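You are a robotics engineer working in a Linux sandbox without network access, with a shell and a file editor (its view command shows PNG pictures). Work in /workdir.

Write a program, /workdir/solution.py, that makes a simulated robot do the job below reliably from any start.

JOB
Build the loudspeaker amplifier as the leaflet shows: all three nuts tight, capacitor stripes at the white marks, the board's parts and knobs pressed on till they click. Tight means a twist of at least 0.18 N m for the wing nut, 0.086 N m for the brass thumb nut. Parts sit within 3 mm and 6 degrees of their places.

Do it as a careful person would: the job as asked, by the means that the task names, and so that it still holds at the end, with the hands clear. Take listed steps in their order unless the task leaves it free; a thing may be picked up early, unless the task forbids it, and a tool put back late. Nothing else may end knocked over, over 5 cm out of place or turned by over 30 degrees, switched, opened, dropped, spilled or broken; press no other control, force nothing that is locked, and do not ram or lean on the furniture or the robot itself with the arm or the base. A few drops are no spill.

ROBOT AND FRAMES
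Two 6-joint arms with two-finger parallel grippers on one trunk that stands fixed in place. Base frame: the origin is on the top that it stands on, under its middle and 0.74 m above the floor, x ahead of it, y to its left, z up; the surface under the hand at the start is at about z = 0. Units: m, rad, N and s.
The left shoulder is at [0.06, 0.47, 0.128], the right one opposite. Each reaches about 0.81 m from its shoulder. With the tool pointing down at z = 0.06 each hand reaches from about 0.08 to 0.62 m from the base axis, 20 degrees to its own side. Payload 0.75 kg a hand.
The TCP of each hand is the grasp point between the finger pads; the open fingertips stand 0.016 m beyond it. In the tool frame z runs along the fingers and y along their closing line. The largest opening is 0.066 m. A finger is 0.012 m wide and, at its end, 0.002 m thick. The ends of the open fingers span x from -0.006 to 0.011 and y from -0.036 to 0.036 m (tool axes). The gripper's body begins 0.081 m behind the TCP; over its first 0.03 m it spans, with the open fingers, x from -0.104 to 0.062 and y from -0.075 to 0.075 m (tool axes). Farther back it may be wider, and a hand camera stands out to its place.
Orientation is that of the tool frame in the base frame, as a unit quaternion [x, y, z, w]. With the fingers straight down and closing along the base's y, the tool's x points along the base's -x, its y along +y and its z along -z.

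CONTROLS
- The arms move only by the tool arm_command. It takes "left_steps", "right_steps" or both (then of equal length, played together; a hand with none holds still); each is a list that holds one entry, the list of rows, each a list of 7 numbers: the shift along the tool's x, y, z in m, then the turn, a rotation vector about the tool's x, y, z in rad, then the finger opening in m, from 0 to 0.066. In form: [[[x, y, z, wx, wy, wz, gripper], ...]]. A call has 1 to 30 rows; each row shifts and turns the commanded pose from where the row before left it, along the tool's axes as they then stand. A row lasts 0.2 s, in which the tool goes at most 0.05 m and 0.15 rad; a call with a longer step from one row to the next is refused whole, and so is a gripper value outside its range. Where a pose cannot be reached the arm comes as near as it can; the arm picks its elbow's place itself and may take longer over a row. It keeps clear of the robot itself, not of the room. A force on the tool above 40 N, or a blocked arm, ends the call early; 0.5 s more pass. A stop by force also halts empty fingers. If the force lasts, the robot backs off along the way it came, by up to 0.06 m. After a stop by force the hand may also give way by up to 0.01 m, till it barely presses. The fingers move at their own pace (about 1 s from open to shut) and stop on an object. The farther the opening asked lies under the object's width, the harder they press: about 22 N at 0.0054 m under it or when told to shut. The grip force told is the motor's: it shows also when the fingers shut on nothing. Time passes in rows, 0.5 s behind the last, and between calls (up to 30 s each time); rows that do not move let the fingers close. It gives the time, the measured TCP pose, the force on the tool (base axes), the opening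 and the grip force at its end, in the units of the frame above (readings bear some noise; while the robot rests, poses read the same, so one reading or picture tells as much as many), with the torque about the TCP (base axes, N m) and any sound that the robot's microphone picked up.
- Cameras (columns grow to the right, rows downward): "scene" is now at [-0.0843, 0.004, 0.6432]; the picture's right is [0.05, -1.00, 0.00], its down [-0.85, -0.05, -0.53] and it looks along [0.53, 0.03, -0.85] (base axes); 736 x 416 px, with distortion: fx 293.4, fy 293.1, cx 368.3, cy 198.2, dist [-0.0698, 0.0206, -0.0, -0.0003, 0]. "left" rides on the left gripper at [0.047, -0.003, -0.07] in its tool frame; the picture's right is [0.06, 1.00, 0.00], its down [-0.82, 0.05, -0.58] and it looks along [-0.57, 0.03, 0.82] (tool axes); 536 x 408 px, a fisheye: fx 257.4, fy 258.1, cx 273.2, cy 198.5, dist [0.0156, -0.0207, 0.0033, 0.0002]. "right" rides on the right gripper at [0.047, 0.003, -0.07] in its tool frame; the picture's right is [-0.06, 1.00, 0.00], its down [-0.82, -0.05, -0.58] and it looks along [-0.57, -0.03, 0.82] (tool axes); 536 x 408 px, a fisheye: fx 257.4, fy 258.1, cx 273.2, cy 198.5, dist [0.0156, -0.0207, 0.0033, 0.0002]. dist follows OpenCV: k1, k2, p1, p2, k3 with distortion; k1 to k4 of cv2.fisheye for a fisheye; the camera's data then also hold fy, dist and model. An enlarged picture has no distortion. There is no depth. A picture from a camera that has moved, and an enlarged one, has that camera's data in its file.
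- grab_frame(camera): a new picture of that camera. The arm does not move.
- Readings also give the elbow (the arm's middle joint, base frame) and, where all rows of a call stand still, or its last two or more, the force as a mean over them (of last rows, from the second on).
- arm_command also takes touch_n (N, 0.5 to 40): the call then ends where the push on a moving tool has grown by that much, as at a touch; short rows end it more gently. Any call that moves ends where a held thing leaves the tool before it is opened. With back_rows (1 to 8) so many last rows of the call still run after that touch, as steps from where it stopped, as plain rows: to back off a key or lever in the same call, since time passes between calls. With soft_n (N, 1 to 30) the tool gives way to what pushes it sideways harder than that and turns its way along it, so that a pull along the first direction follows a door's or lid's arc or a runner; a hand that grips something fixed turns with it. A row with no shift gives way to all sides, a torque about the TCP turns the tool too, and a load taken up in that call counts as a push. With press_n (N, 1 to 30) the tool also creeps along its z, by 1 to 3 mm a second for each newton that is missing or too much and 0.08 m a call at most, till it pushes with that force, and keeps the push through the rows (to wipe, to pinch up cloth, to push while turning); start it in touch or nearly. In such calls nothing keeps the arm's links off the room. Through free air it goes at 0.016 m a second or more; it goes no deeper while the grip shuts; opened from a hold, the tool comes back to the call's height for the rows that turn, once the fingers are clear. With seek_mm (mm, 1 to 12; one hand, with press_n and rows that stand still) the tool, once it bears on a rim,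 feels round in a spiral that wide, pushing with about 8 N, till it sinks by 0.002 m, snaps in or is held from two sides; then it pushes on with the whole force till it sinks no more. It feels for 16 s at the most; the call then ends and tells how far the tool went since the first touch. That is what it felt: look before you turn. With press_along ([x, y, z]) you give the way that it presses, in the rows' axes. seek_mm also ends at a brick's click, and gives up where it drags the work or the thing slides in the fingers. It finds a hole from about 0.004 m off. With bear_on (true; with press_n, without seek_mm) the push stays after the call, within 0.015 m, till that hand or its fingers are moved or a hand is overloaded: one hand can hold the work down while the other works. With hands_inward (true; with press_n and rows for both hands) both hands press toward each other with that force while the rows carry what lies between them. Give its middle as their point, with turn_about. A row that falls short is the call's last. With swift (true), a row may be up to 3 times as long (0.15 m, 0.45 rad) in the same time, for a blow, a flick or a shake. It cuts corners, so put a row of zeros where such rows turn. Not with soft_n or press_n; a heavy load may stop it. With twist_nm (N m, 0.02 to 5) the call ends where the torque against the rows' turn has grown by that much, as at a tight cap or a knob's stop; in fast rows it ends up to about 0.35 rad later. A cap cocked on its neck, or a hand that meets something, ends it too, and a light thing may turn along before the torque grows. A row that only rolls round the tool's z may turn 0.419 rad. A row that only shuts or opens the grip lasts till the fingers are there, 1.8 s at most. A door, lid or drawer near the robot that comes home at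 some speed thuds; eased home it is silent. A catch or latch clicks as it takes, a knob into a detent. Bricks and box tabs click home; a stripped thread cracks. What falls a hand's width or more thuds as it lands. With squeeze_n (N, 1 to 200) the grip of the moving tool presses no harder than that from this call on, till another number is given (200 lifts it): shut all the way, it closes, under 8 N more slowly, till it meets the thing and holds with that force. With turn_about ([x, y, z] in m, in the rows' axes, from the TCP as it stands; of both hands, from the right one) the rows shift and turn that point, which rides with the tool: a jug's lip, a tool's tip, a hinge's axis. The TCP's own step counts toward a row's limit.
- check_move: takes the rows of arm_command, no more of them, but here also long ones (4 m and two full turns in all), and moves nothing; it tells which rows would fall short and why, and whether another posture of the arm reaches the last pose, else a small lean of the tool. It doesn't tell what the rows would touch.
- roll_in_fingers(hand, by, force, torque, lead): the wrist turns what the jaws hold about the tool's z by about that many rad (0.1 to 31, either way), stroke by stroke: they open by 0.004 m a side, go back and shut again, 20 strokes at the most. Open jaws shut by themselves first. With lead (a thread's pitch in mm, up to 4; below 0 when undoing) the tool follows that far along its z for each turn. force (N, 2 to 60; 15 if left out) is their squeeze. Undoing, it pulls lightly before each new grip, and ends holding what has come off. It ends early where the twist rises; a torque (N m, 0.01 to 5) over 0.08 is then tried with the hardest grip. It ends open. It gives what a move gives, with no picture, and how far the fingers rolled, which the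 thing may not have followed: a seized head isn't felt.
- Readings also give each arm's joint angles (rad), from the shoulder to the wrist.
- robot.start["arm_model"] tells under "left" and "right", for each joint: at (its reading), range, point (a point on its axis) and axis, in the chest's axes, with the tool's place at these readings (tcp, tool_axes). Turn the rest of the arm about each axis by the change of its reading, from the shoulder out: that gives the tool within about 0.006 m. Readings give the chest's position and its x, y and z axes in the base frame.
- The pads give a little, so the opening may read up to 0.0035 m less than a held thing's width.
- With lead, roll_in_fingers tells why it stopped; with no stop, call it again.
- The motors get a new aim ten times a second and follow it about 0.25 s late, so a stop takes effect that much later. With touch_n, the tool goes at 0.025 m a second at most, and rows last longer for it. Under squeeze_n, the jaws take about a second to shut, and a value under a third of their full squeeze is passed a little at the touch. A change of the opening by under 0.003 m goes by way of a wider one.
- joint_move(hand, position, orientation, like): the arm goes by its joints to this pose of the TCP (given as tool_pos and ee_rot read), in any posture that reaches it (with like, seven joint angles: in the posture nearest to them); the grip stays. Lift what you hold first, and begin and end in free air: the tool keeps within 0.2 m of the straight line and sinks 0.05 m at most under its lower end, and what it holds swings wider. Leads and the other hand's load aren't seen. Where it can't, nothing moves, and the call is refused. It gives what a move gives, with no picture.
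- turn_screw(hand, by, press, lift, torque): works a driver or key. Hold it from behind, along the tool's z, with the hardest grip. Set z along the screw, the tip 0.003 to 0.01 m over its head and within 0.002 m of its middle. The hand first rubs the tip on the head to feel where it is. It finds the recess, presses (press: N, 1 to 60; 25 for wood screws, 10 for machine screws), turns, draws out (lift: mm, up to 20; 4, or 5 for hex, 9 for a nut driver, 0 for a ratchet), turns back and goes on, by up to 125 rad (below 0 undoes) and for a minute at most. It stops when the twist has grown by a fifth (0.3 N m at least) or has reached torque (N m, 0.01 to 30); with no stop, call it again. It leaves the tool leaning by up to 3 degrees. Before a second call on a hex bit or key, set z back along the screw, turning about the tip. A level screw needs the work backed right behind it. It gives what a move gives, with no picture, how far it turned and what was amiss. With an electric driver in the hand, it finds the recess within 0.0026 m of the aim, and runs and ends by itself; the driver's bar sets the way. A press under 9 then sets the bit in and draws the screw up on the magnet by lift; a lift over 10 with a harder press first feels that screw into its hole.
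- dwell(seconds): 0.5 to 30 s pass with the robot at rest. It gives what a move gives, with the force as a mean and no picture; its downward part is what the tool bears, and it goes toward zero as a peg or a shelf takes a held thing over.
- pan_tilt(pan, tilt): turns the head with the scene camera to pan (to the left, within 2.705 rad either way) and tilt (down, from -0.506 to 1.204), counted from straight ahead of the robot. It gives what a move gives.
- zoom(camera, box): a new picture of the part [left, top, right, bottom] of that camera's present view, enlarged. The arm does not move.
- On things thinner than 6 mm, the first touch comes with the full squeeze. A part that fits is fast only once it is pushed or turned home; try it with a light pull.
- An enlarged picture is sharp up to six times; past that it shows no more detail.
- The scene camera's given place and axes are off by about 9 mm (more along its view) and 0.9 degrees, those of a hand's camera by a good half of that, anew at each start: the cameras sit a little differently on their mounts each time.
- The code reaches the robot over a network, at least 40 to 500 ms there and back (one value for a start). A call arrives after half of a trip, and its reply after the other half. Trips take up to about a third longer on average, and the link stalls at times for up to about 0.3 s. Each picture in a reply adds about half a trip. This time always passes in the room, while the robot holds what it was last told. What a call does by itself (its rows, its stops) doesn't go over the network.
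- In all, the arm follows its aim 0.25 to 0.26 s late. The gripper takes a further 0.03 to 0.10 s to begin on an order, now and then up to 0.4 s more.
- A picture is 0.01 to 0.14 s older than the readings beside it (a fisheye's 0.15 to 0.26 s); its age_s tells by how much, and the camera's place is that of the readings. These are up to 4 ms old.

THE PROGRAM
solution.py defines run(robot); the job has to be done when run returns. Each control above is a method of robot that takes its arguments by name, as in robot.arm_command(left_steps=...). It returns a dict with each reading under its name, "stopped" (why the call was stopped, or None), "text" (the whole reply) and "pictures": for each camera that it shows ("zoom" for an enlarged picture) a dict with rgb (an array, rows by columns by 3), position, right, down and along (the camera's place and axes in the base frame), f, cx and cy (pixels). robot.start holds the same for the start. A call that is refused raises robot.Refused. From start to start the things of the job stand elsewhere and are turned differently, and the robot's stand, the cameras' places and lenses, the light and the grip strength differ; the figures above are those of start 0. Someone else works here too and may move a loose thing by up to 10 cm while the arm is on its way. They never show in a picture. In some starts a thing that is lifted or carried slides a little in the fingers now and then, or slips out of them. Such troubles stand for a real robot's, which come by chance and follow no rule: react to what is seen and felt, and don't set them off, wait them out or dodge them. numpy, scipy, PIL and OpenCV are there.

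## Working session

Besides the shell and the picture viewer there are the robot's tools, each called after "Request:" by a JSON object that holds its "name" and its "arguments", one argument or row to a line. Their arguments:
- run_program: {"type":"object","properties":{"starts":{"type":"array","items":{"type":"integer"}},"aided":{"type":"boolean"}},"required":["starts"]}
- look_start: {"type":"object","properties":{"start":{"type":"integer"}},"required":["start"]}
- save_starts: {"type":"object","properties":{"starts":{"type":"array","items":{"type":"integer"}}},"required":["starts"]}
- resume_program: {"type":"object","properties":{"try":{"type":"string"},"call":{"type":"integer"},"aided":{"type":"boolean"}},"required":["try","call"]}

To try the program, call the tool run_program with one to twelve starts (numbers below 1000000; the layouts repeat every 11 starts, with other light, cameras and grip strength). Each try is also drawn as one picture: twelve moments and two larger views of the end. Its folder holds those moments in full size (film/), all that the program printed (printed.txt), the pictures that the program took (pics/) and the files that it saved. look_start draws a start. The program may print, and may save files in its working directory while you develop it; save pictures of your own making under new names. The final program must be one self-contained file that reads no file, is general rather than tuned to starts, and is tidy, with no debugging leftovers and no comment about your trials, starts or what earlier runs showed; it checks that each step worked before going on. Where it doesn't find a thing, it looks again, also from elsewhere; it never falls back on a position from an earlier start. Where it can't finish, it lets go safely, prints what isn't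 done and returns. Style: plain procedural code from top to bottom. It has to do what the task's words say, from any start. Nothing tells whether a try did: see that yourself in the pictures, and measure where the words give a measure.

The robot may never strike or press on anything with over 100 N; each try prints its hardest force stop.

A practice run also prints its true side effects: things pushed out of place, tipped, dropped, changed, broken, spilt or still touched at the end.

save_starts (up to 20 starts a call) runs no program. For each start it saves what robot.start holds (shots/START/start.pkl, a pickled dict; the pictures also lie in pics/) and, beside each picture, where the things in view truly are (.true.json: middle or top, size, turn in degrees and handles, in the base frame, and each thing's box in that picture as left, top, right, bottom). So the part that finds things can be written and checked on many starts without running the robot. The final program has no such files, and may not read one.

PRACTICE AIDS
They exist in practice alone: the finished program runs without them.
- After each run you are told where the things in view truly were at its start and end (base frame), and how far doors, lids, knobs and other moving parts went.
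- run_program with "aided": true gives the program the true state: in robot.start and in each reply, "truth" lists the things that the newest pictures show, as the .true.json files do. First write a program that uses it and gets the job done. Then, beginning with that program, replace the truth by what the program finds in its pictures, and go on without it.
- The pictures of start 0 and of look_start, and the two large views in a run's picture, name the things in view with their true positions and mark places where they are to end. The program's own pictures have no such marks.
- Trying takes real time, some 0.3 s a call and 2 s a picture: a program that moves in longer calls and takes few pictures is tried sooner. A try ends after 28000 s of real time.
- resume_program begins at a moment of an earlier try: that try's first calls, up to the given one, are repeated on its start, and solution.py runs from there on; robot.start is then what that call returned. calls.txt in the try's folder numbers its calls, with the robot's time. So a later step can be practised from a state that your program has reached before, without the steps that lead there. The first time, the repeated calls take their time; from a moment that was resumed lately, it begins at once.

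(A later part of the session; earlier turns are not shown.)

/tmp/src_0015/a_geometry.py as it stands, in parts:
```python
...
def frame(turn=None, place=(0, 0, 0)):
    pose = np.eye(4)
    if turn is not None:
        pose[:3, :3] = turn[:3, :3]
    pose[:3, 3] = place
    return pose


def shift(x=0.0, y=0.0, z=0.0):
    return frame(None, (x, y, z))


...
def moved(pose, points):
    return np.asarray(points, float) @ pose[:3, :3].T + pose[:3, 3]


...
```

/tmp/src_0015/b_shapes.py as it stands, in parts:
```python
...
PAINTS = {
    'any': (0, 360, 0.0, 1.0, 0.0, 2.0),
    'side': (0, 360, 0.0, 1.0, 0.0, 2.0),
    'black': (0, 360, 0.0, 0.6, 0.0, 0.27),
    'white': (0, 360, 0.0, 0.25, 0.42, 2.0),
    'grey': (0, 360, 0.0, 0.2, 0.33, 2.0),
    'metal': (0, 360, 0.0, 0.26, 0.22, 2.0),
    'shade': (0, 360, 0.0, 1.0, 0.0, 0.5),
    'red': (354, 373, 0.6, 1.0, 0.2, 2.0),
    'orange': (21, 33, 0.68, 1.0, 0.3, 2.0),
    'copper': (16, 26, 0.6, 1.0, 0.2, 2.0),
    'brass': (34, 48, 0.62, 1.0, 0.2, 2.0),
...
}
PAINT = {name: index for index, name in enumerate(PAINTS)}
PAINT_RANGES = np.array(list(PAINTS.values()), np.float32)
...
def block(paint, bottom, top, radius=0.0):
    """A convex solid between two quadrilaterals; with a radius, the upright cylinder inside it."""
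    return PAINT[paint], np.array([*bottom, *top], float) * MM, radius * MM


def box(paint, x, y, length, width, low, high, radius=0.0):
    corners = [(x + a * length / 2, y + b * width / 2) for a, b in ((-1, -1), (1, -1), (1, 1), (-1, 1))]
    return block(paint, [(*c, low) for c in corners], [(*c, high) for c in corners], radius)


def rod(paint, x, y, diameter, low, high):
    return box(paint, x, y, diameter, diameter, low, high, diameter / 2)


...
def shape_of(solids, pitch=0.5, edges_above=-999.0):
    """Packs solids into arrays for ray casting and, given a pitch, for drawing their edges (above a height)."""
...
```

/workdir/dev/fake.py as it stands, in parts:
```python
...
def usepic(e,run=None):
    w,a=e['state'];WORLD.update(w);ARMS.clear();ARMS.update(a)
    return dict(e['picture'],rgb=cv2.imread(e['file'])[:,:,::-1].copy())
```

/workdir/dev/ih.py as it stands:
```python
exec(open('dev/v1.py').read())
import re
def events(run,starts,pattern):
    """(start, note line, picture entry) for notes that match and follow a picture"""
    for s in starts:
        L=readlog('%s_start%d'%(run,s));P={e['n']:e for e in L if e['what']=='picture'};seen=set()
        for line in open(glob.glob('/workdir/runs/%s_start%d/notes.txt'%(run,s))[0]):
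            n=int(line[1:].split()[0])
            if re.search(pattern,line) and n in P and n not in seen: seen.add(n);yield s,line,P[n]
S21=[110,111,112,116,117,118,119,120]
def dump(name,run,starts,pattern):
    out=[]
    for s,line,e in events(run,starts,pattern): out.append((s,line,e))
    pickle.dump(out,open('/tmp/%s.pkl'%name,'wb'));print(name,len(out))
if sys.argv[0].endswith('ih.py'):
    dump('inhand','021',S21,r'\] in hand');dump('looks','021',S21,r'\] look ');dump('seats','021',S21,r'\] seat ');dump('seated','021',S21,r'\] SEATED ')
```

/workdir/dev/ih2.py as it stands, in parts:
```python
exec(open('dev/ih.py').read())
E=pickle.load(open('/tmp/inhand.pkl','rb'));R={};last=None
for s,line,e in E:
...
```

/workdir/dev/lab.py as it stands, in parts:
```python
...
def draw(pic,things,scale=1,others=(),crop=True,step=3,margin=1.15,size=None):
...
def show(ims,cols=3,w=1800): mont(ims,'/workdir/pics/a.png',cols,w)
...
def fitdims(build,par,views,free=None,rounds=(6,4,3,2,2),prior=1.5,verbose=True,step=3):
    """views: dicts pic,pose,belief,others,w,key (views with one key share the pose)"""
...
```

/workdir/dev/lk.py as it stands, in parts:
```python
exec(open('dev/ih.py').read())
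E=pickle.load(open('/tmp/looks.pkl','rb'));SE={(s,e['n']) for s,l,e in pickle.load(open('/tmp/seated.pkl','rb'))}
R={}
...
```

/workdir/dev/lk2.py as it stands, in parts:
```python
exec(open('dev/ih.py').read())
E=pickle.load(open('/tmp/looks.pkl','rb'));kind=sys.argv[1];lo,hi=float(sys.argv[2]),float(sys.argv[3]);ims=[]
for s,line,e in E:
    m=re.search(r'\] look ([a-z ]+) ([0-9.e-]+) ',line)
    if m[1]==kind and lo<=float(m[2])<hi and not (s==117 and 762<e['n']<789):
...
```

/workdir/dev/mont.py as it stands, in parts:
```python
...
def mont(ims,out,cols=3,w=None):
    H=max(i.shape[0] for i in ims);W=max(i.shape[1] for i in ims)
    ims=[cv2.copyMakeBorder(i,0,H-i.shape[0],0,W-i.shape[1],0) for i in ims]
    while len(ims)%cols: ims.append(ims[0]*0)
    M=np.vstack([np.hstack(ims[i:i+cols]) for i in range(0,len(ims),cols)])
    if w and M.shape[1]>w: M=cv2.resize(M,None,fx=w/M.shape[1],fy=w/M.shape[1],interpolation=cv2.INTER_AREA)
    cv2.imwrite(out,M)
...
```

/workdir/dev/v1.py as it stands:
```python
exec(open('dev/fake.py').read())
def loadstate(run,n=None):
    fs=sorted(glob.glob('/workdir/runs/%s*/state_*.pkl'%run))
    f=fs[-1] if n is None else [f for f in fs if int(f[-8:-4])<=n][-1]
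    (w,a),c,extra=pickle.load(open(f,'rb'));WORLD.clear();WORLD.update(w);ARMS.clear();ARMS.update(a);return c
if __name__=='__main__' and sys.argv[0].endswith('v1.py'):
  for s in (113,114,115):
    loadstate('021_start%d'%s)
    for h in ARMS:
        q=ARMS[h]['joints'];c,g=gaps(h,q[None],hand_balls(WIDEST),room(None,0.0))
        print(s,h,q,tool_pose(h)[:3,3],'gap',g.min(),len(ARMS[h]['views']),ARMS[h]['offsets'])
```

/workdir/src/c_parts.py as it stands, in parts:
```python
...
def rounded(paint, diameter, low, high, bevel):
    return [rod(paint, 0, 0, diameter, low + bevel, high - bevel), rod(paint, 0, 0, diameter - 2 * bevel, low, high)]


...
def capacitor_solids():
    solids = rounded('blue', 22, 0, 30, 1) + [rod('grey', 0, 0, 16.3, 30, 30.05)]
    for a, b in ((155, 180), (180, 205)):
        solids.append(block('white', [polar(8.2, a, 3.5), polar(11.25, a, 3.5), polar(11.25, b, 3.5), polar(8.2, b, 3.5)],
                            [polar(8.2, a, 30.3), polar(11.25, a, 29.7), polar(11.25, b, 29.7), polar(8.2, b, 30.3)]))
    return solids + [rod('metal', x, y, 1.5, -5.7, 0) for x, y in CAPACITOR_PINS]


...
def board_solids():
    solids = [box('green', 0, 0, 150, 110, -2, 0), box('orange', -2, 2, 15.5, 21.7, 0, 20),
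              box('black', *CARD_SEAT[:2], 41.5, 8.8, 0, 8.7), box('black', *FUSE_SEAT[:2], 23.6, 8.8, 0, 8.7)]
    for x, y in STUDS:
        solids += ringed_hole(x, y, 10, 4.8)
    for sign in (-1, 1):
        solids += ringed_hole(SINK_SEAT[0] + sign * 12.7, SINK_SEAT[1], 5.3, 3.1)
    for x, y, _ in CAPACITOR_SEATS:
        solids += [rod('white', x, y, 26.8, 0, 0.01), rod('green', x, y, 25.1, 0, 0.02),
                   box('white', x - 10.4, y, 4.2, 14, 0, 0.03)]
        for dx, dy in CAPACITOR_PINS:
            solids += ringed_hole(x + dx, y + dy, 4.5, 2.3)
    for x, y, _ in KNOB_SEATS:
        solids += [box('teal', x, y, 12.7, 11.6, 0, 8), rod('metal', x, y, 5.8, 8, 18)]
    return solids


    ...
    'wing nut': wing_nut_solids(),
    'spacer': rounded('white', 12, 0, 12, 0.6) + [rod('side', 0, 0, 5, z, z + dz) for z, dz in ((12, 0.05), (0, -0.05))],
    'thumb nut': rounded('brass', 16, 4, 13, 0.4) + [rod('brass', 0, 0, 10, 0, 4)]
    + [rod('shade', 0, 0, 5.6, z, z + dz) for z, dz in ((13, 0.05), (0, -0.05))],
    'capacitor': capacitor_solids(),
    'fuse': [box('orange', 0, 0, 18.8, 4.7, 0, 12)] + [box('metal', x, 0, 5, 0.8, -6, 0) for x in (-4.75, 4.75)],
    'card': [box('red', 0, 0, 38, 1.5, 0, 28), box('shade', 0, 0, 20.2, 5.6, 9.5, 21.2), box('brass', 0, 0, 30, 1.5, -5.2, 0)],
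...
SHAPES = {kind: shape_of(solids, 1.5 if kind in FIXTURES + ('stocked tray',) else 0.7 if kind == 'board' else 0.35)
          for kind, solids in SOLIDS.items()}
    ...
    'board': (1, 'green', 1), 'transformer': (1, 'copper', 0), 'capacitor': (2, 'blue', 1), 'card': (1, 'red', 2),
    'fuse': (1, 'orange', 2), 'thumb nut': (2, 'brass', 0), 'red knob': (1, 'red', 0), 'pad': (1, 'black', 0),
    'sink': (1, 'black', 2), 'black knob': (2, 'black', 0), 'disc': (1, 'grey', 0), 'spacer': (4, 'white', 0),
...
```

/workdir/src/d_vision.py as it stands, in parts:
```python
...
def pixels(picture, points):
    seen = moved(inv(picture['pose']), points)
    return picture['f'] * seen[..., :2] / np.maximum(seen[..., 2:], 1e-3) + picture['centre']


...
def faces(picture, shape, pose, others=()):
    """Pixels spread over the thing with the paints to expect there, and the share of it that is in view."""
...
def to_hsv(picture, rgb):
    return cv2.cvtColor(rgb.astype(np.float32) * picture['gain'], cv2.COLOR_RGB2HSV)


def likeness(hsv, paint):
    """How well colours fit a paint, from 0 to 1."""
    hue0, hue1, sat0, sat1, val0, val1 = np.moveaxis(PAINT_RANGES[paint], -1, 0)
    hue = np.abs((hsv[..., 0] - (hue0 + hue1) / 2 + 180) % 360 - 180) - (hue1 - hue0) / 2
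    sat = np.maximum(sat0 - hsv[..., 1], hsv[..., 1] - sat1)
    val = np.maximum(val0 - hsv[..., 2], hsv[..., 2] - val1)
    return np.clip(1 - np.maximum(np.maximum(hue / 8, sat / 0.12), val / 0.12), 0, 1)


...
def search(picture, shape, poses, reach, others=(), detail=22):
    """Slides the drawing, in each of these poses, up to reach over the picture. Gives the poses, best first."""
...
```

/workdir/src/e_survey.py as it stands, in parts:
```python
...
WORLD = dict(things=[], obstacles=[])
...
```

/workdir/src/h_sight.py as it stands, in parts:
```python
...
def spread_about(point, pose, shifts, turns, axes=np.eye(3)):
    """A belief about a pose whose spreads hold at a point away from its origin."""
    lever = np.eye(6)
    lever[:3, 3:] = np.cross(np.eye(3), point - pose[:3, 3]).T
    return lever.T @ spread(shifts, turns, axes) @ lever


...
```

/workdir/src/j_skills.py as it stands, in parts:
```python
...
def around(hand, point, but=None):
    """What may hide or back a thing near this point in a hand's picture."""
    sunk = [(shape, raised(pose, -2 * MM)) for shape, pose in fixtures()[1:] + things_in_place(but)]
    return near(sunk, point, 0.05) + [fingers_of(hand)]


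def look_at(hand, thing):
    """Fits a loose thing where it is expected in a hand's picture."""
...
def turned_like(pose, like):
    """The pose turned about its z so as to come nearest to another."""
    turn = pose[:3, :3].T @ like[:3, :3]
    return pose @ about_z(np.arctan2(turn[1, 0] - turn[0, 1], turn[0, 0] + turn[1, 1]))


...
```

View /workdir/pics/a.png

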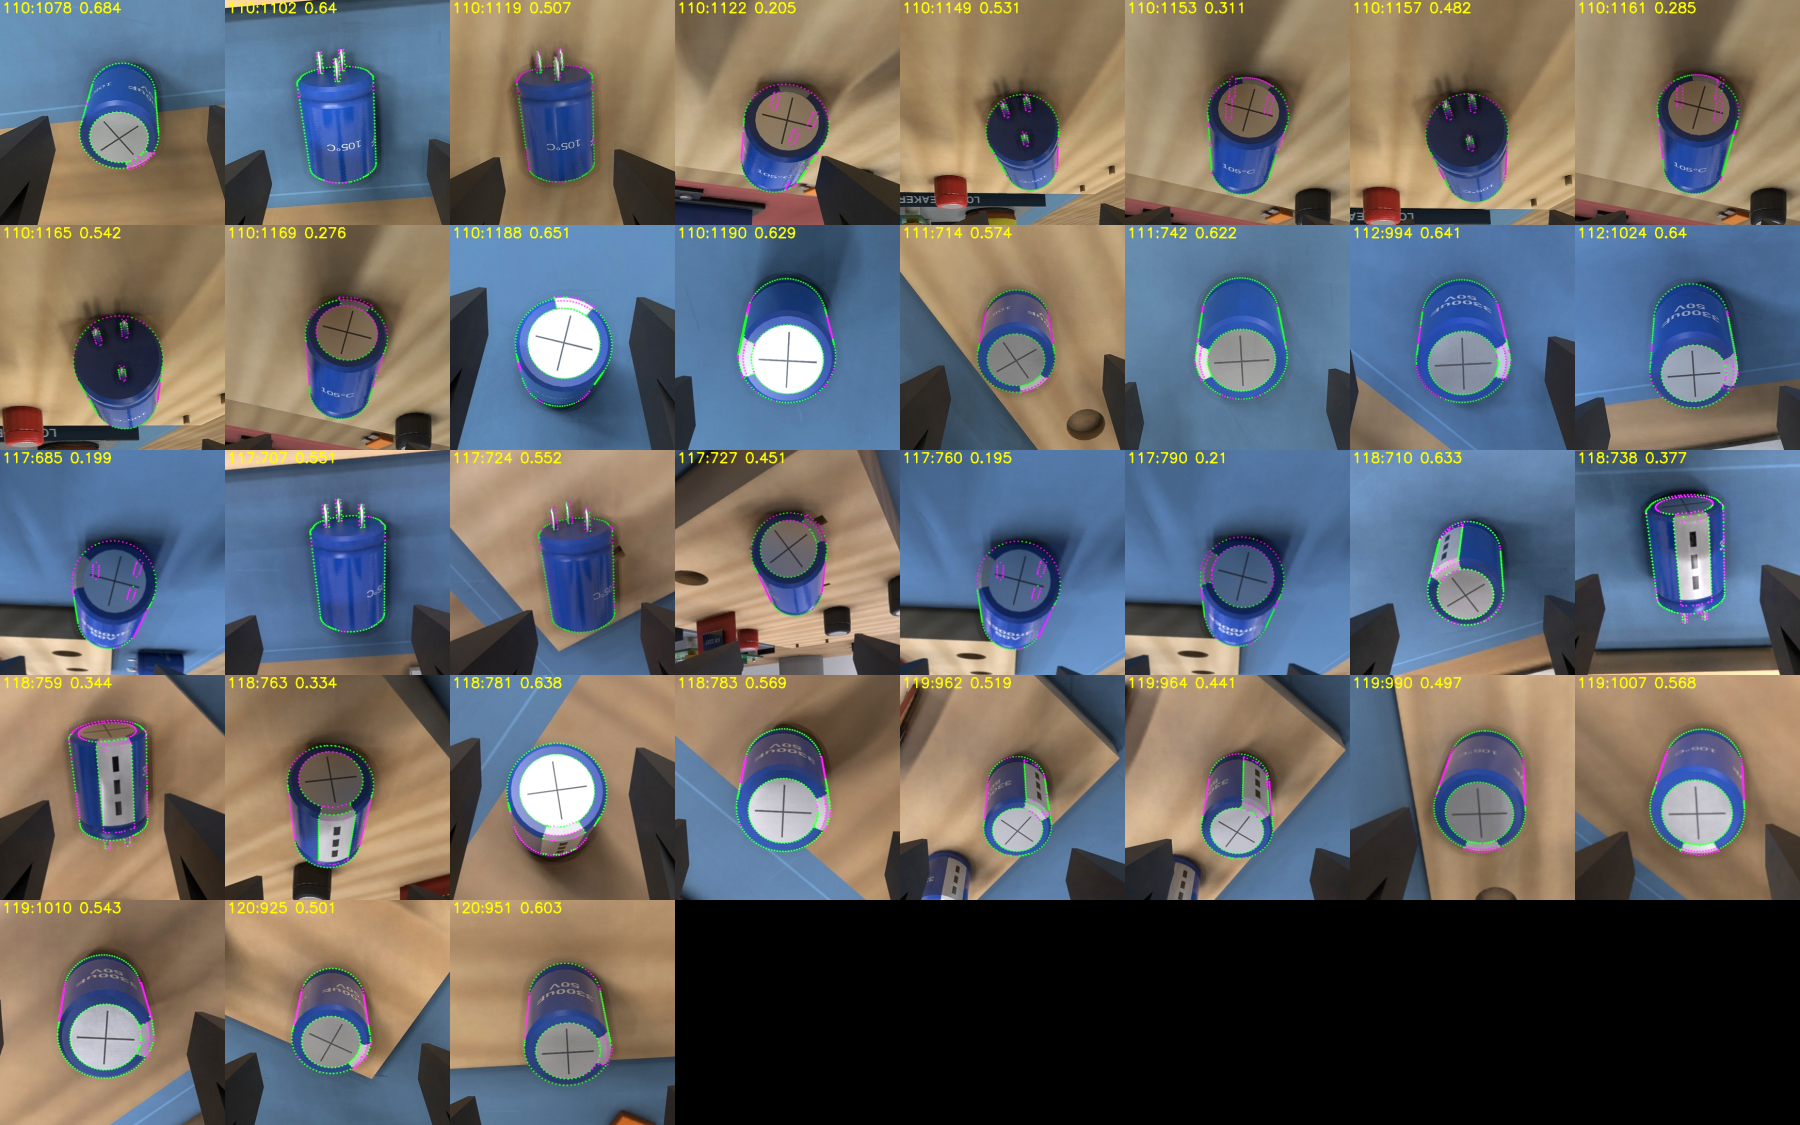

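```bash
cd /workdir; cp -r src /tmp/src_b1
python3 - <<'E'
import re
p='src/b_shapes.py';s=open(p).read()
s=s.replace("""    'shade': (0, 360, 0.0, 1.0, 0.0, 0.5),
""","""    'shade': (0, 360, 0.0, 1.0, 0.0, 0.5),
    'pale': (270, 575, 0.0, 0.6, 0.1, 2.0),
""")
s=s.replace("""PAINT = {name""","""# An end face has a paint of its own, so that its rim counts as an edge.
PAINTS.update({name + ' end': PAINTS[name] for name in ('white', 'brass', 'orange')})
PAINT = {name""")
open(p,'w').write(s)
p='src/d_vision.py';s=open(p).read()
s=s.replace("""    sat = np.maximum(sat0""","""    hue = hue * ((sat0 > 0) | (hsv[..., 1] > 0.25))
    sat = np.maximum(sat0""")
open(p,'w').write(s)
p='src/c_parts.py';s=open(p).read()
s=s.replace("[rod('grey', 0, 0, 16.3, 30, 30.05)]","[rod('pale', 0, 0, 16.3, 30, 30.05)]").replace("block('white', [polar","block('pale', [polar").replace("[rod('metal', x, y, 1.5, -5.7, 0)","[rod('pale', x, y, 1.5, -5.7, 0)")
open(p,'w').write(s)
E
cat > dev/lk3.py <<'E'
exec(open('dev/ih.py').read())
E=pickle.load(open('/tmp/looks.pkl','rb'));kind=sys.argv[1];lo,hi=float(sys.argv[2]),float(sys.argv[3]);ims=[]
SE={(s,e['n']) for s,l,e in pickle.load(open('/tmp/seated.pkl','rb'))}
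def thing_at(pic,kind):
    c=[t for t in WORLD['things'] if t['kind']==kind and t['pose'] is not None]
    return min(c,key=lambda t:norm(pixels(pic,moved(t['pose'],SHAPES[kind]['centre']))-268))
for s,line,e in E:
    m=re.search(r'\] look ([a-z ]+) ([0-9.e-]+) ',line)
    if m[1]==kind and lo<=float(m[2])<hi and not (s==117 and 762<e['n']<789) and (s,e['n']) not in SE:
        pic=usepic(e);h=e['tag'];hand_picture=lambda *a:pic
        t=thing_at(pic,kind);t0=time.time();f=look_at(h,t)
        im=draw(pic,[(SHAPES[kind],f['pose'])],others=around(h,f['pose'][:3,3],t),size=300,step=6,margin=1.3);g=min(2.2,150/max(np.percentile(im,75),1));im=np.clip(im*max(g,1),0,255).astype('u1')
        cv2.putText(im,'%d:%d %s>%.2f %.1fs'%(s,e['n'],m[2][:4],f['score'],time.time()-t0),(4,20),0,0.6,(0,255,255),2);ims.append(im)
print(len(ims));show(ims[:40],8,1800)
E
python3 dev/lk3.py capacitor 0 0.56
```

```text
22
```

View /workdir/pics/a.png

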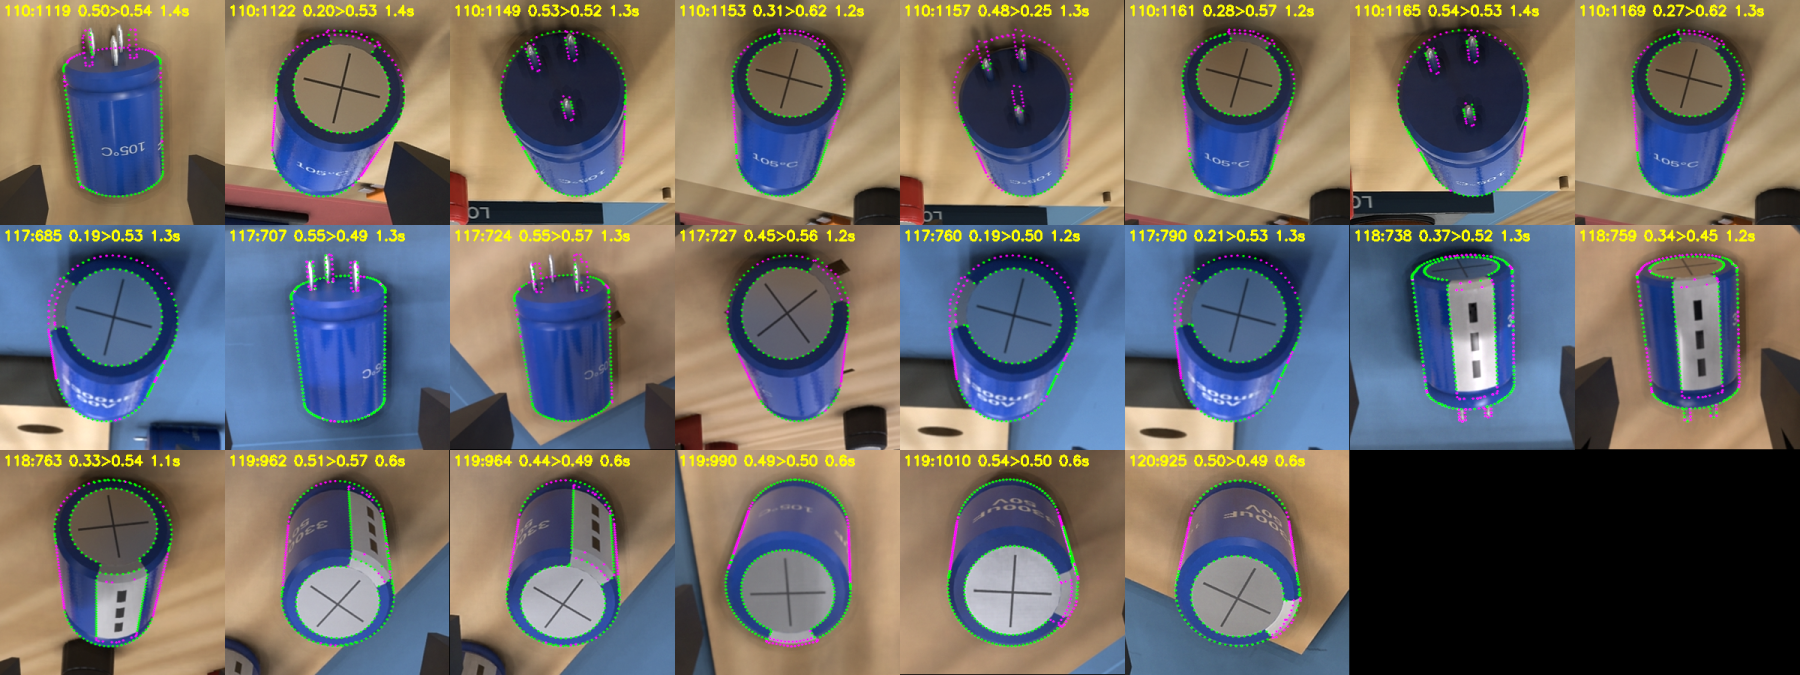

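```bash
cd /workdir; sed -i "s/block('pale', \[polar/block('white', [polar/; s/\[rod('pale', x, y, 1.5, -5.7, 0)/[rod('metal', x, y, 1.5, -5.7, 0)/" src/c_parts.py; python3 dev/lk3.py capacitor 0 0.56
```

```text
22
```

View /workdir/pics/a.png

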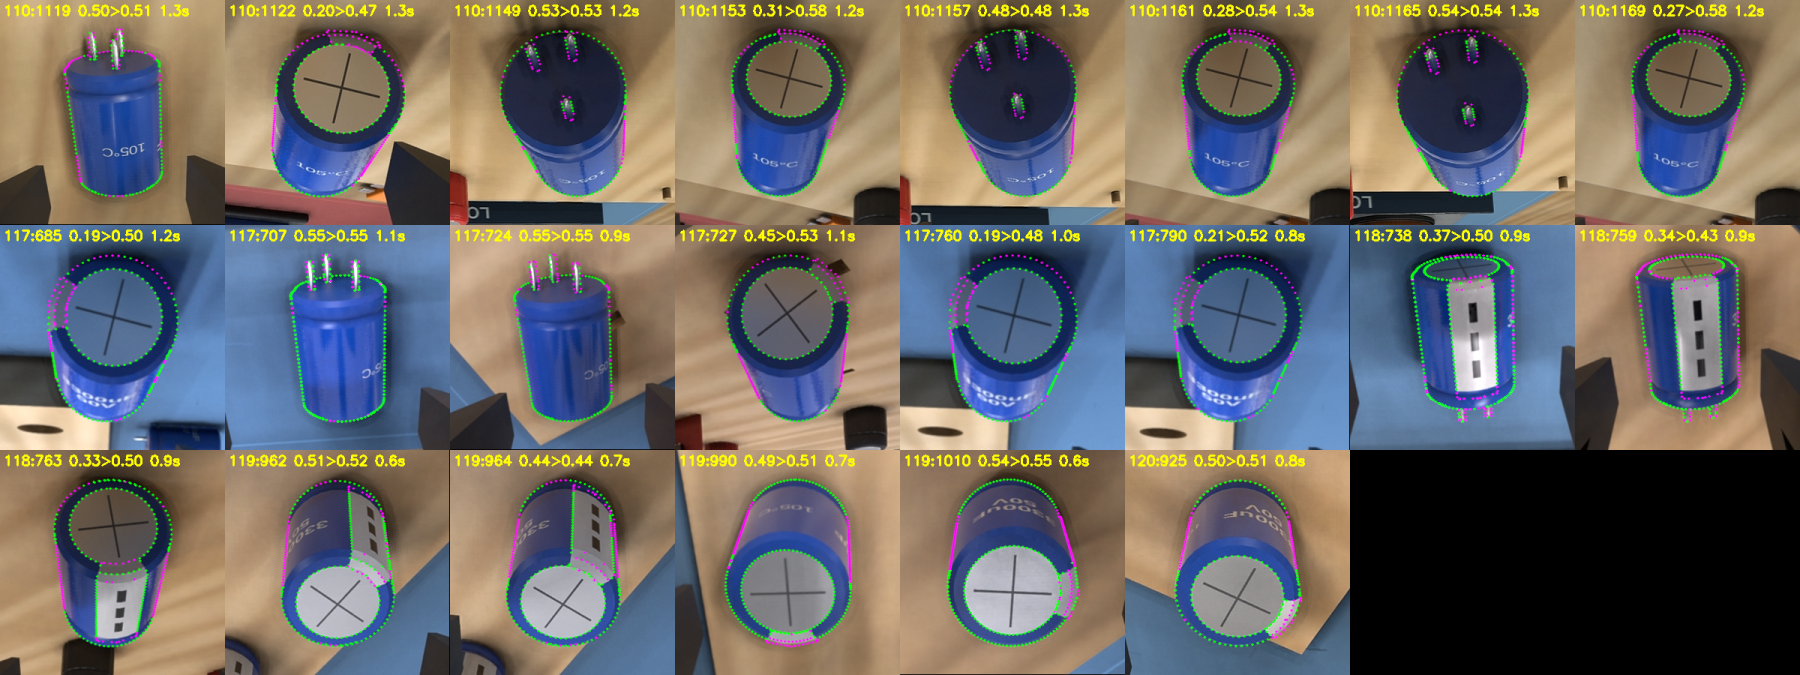

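```bash
cd /workdir; python3 dev/lk3.py fuse 0.0 0.45
```

```text
26
```

View /workdir/pics/a.png

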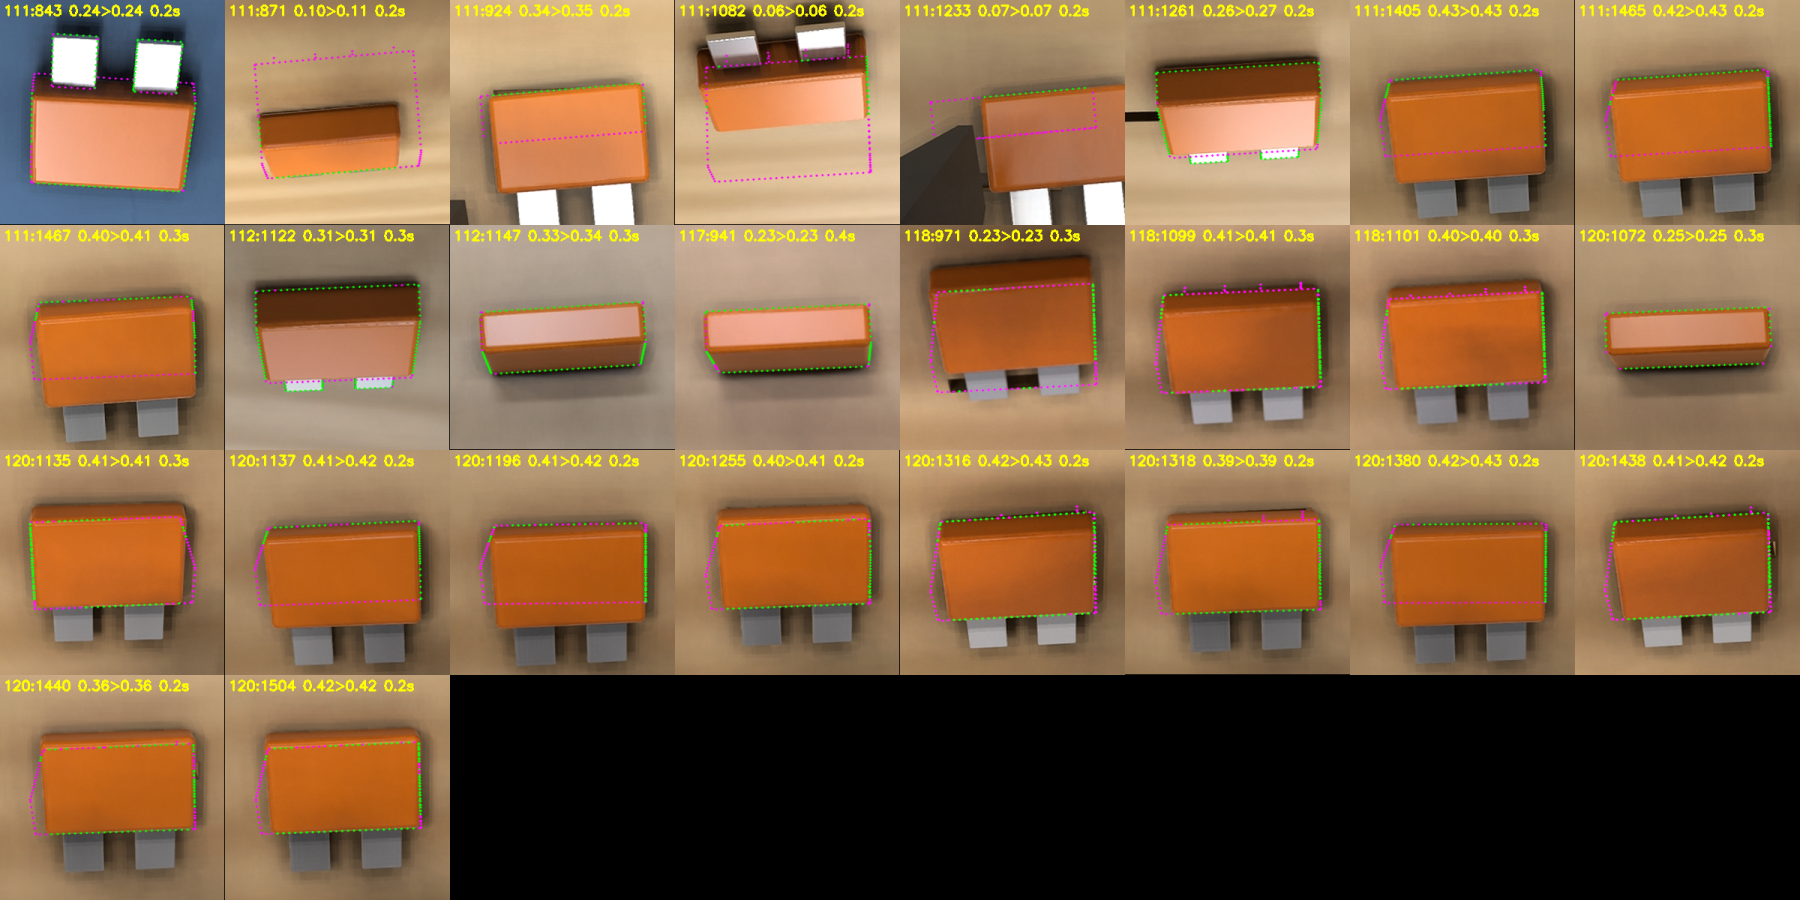

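```bash
cd /workdir; cat > dev/col.py <<'E'
exec(open('dev/ih.py').read())
E=pickle.load(open('/tmp/looks.pkl','rb'))
want={(111,843):'',(112,1122):'',(112,1147):'',(117,941):'',(120,1072):'',(111,1261):'',(117,897):'',(118,1099):''}
for s,line,e in E:
    if (s,e['n']) in want:
        pic=usepic(e);h=e['tag'];hand_picture=lambda *a:pic
        t=[t for t in WORLD['things'] if t['kind']=='fuse'][0];f=look_at(h,t)
        sp,pa,_=faces(pic,SHAPES['fuse'],f['pose']);c,r=np.round(sp[pa==PAINT['orange']]).astype(int).T;hsv=to_hsv(pic,pic['rgb'][None,r,c])[0]
        o=np.argsort(hsv[:,2]);g=to_hsv(pic,pic['rgb'][40:500:20,40:80:10]).reshape(-1,3)
        print(s,e['n'],'dark',np.median(hsv[o[:len(o)//4]],0).round(2),'bright',np.median(hsv[o[-len(o)//3:]],0).round(2),'ground',np.median(g,0).round(2))
for s,line,e in [x for x in pickle.load(open('/tmp/seated.pkl','rb')) if 'SEATED spacer' in x[1]][::7]:
    pic=usepic(e);a=to_hsv(pic,pic['rgb'][215:235,255:280]).reshape(-1,3);b=to_hsv(pic,pic['rgb'][100:130,100:160]).reshape(-1,3)
    print(s,e['n'],np.median(a,0).round(2),np.median(b,0).round(2))
E
python3 dev/col.py
```

```text
111 843 dark [23.45  0.67  0.34] bright [22.22  0.5   0.81] ground [207.04   0.39   0.44]
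111 1261 dark [24.95  0.86  0.46] bright [20.71  0.37  1.1 ] ground [35.59  0.39  0.79]
112 1122 dark [23.52  0.85  0.37] bright [21.59  0.54  0.89] ground [34.6   0.37  0.72]
112 1147 dark [23.76  0.71  0.5 ] bright [21.66  0.38  0.99] ground [31.09  0.34  0.23]
117 897 dark [22.85  0.55  0.36] bright [24.73  0.85  0.6 ] ground [207.83   0.4    0.37]
117 941 dark [23.93  0.66  0.52] bright [20.05  0.47  1.02] ground [32.27  0.35  0.25]
118 1099 dark [24.64  0.88  0.43] bright [24.43  0.83  0.68] ground [32.73  0.41  0.65]
120 1072 dark [24.51  0.65  0.57] bright [21.13  0.47  1.02] ground [31.97  0.37  0.68]
110 390 [40.95  0.12  0.6 ] [219.53   0.02   0.38]
111 418 [44.81  0.17  0.74] [161.95   0.04   0.47]
116 503 [61.29  0.07  0.31] [160.38   0.01   0.47]
116 720 [59.68  0.07  0.33] [126.25   0.     0.52]
116 906 [58.82  0.08  0.35] [111.27   0.     0.5 ]
116 1089 [60.98  0.06  0.33] [150.8    0.     0.52]
116 1267 [52.79  0.08  0.33] [146.36   0.     0.53]
116 1461 [54.24  0.07  0.31] [129.56   0.01   0.49]
116 1653 [61.58  0.06  0.32] [139.53   0.01   0.53]
116 1840 [61.34  0.07  0.32] [138.87   0.     0.51]
117 445 [44.1   0.14  0.53] [92.45  0.01  0.45]
119 434 [38.63  0.16  0.53] [88.2   0.01  0.47]
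```

```bash
cd /workdir; python3 - <<'E'
p='src/b_shapes.py';s=open(p).read()
s=s.replace("""    'orange': (21, 33, 0.68, 1.0, 0.3, 2.0),
""","""    'orange': (18, 26, 0.42, 1.0, 0.25, 2.0),
    'amber': (20, 33, 0.6, 1.0, 0.3, 2.0),
""")
open(p,'w').write(s)
p='src/c_parts.py';s=open(p).read()
s=s.replace("box('orange', -2, 2, 15.5","box('amber', -2, 2, 15.5").replace("'fuse': (1, 'orange', 2)","'fuse': (1, 'amber', 2)")
s=s.replace("""    'spacer': rounded('white', 12, 0, 12, 0.6) + [rod('side', 0, 0, 5, z, z + dz) for z, dz in ((12, 0.05), (0, -0.05))],
    'thumb nut': rounded('brass', 16, 4, 13, 0.4) + [rod('brass', 0, 0, 10, 0, 4)]
""","""    'spacer': [rod('white', 0, 0, 12, 0.6, 11.4), rod('white end', 0, 0, 10.8, 0, 12)]
    + [rod('side', 0, 0, 5, z, z + dz) for z, dz in ((12, 0.05), (0, -0.05))],
    'thumb nut': [rod('brass', 0, 0, 16, 4.4, 12.6), rod('brass end', 0, 0, 15.2, 4, 13), rod('brass', 0, 0, 10, 0, 4)]
""")
s=s.replace("""    'fuse': [box('orange', 0, 0, 18.8, 4.7, 0, 12)] + [box""","""    'fuse': [box('orange', 0, 0, 18.8, 4.7, 0.05, 11.95), box('orange end', 0, 0, 18.7, 4.6, 0, 12)]
    + [box""")
open(p,'w').write(s)
E
python3 dev/ih2.py | head -14; python3 dev/lk3.py fuse 0.0 0.45
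```

```text
pad          n 16 score,u,v,w,pitch [ 0.86 -0.21  0.05 -0.91  0.23] [0.02 0.34 0.02 0.59 0.13]
transformer  n 17 score,u,v,w,pitch [ 0.53 -0.03 -0.02 -0.22  0.48] [0.13 0.43 0.07 0.62 0.25]
disc         n 16 score,u,v,w,pitch [ 0.51  0.01  0.05 -0.47  0.19] [0.07 0.41 0.04 0.61 0.66]
wing nut     n 26 score,u,v,w,pitch [ 0.32 -0.23  0.07  0.1   1.17] [0.07 0.47 0.1  0.79 1.7 ]
spacer       n174 score,u,v,w,pitch [ 0.3   0.18 -0.01 -0.3  -1.  ] [0.08 0.52 0.06 1.78 0.54]
board        n 14 score,u,v,w,pitch [ 0.5  -0.53 -0.03 -0.31  0.05] [0.05 0.55 0.04 0.14 0.16]
thumb nut    n 34 score,u,v,w,pitch [ 0.36 -0.24  0.05 -0.19  0.72] [0.08 0.4  0.06 0.54 0.78]
capacitor    n 40 score,u,v,w,pitch [ 0.52 -0.16  0.04 -0.36  0.15] [0.06 0.51 0.04 0.33 0.19]
sink         n 20 score,u,v,w,pitch [ 0.57 -0.09 -0.01 -0.16 -0.18] [0.14 0.28 0.07 0.51 0.43]
card         n 14 score,u,v,w,pitch [ 0.49 -0.58  0.   -0.57 -0.25] [0.11 0.9  0.02 0.94 0.39]
fuse         n131 score,u,v,w,pitch [ 0.33 -0.29 -0.05  3.19  1.5 ] [0.22 0.57 0.26 2.72 3.06]
red knob     n  8 score,u,v,w,pitch [ 0.4  -0.3  -0.    0.16 -0.04] [0.09 1.01 0.06 0.37 0.4 ]
black knob   n 16 score,u,v,w,pitch [ 0.47 -0.59 -0.02  0.08 -0.  ] [0.07 0.68 0.1  0.73 0.48]
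110 [array([-0.6,  0. , -0.2]), array([-0. ,  0. , -0.6])]
26
```

View /workdir/pics/a.png

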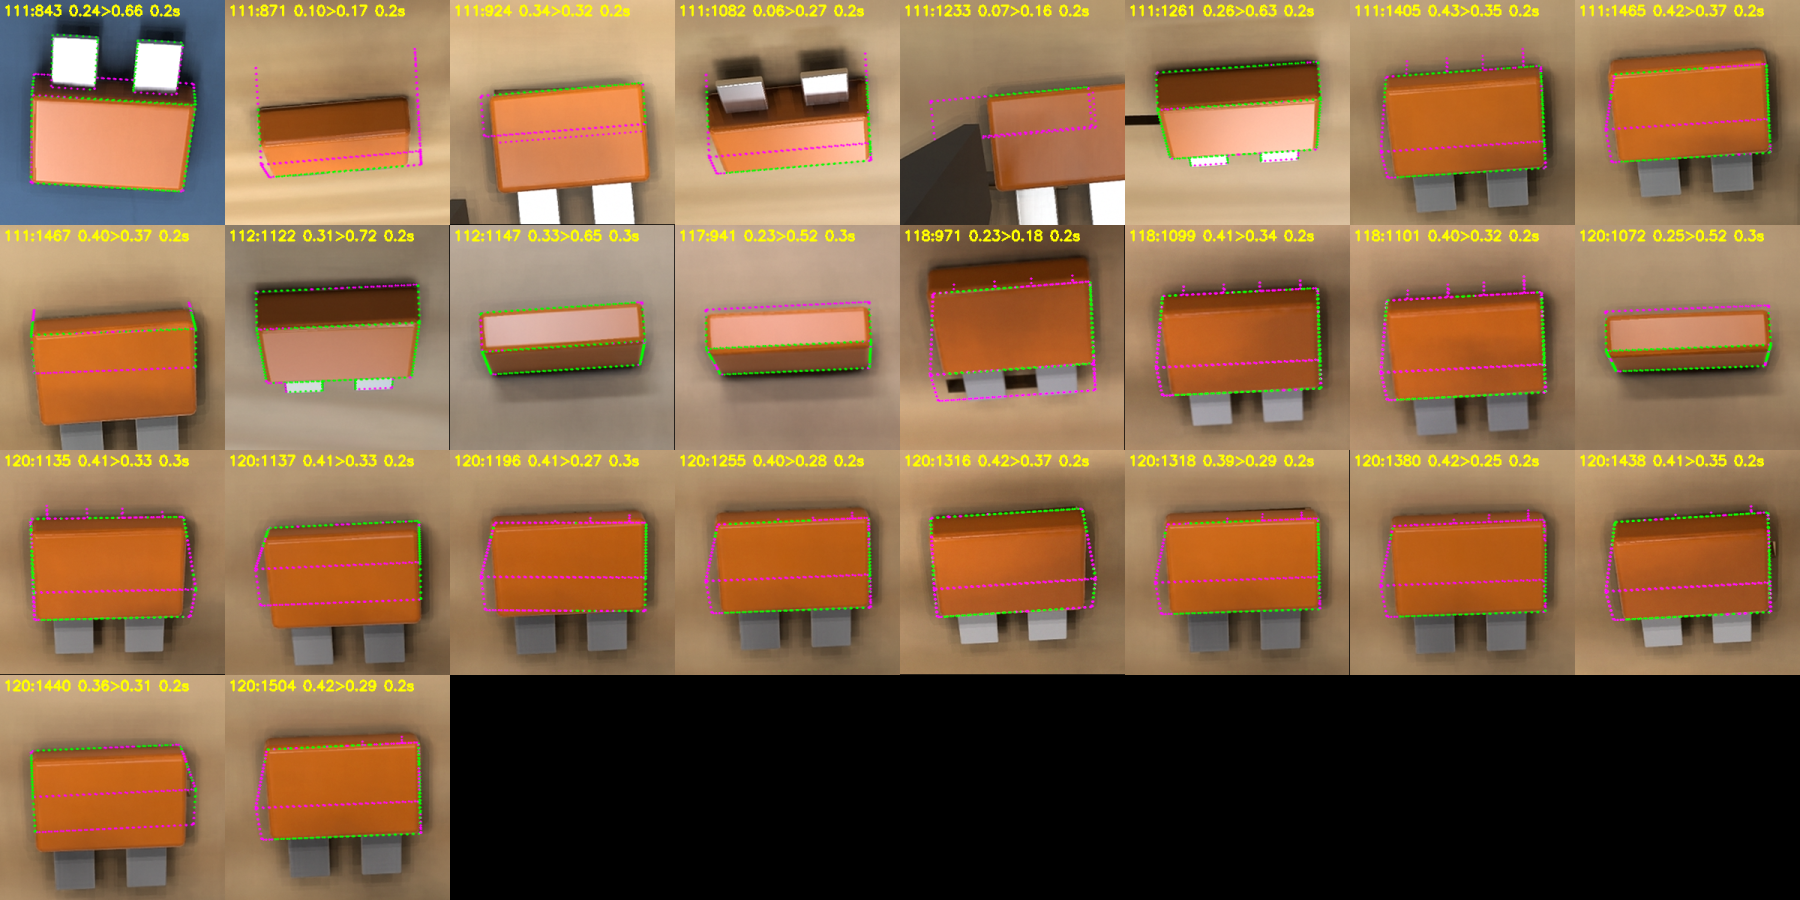

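```bash
cd /workdir; cat > dev/fd.py <<'E'
exec(open('dev/ih.py').read())
E=pickle.load(open('/tmp/looks.pkl','rb'));H=pickle.load(open('/tmp/inhand.pkl','rb'))
def thing_at(pic,kind):
    c=[t for t in WORLD['things'] if t['kind']==kind and t['pose'] is not None]
    return min(c,key=lambda t:norm(pixels(pic,moved(t['pose'],SHAPES[kind]['centre']))-268))
def views_of(kind,least,limit=40):
    global hand_picture
    V=[];cnt={}
    for s,line,e in E:
        m=re.search(r'\] look ([a-z ]+) ([0-9.e-]+) ',line)
        if m[1]==kind and cnt.get(s,0)<8:
            pic=usepic(e);h=e['tag'];hand_picture=lambda *a:pic;t=thing_at(pic,kind);f=look_at(h,t)
            if f['score']>least:
                cnt[s]=cnt.get(s,0)+1;mid=moved(f['pose'],SHAPES[kind]['centre']);P=f['pose'].copy()
                V.append(dict(pic=pic,pose=P,exp=shift(*(P-t['pose'])[:2,3])@(turned_like(t['pose'],P) if abs(P[2,2])>0.9 else frame(P,t['pose'][:3,3])),belief=spread_about(mid,P,(6,6,0.7),(1,1,10)),others=around(h,mid,t),tag='%d:%d'%(s,e['n'])))
    return V[::max(1,len(V)//limit)]
kind=sys.argv[1]
if kind=='fuse':
    par=dict(L=18.8,T=4.7,H=12,b=0.4,bw=5,bx=4.75,bl=6)
    build=lambda p:shape_of([box('orange',0,0,p['L'],p['T'],p['b'],p['H']-p['b']),box('orange end',0,0,p['L']-2*p['b'],p['T']-2*p['b'],0,p['H'])]+[box('metal',x*p['bx'],0,p['bw'],0.8,-p['bl'],0) for x in(-1,1)],0.35);least=0.48
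if kind=='spacer':
    par=dict(D=12,E=10.8,b=0.6,h=5,H=12)
    build=lambda p:shape_of([rod('white',0,0,p['D'],p['b'],p['H']-p['b']),rod('white end',0,0,p['E'],0,p['H'])]+[rod('side',0,0,p['h'],z,z+dz) for z,dz in((p['H'],0.05),(0,-0.05))],0.35);least=0.3
if kind=='thumb nut':
    par=dict(D=16,E=15.2,b=0.4,h=5.6,H=13,lo=4)
    build=lambda p:shape_of([rod('brass',0,0,p['D'],p['lo']+0.4,p['H']-p['b']),rod('brass end',0,0,p['E'],p['lo'],p['H']),rod('brass',0,0,10,0,4)]+[rod('shade',0,0,p['h'],z,z+dz) for z,dz in((p['H'],0.05),(0,-0.05))],0.35);least=0.3
V=views_of(kind,least);print(len(V))
par=fitdims(build,par,V,prior=0.5)
ims=[]
for v in V[::max(1,len(V)//16)][:16]:
    im=draw(v['pic'],[(build(par),v['pose'])],others=v['others'],size=300,step=6,margin=1.3);g=min(2.2,150/max(np.percentile(im,75),1));im=np.clip(im*max(g,1),0,255).astype('u1');cv2.putText(im,v['tag']+' %.2f'%v['score'],(4,20),0,0.6,(0,255,255),2);ims.append(im)
pickle.dump(ims,open('/tmp/ims_%s.pkl'%kind[:4],'wb'))
E
(python3 dev/fd.py fuse; python3 dev/fd.py "thumb nut") & python3 dev/fd.py spacer; wait; python3 -c "
import pickle,sys;sys.path.insert(0,'dev');from mont import mont
mont(sum([(pickle.load(open('/tmp/ims_%s.pkl'%k,'rb'))*2)[:16] for k in('fuse','spac','thum')],[]),'pics/a.png',8,1800)"
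```

```text
35
L=18.92(0.02) T=4.24(0.01) H=11.75(0.02) b=0.00(0.00) bw=4.97(0.01) bx=4.73(0.01) bl=6.23(0.01) | score 0.68
61
D=12.03(0.01) E=11.26(0.01) b=0.18(0.01) h=4.98(0.01) H=11.44(0.03) | score 0.64
34
D=16.16(0.05) E=15.11(0.05) b=0.96(0.02) h=5.62(0.02) H=13.06(0.33) lo=4.13(0.36) | score 0.57
```

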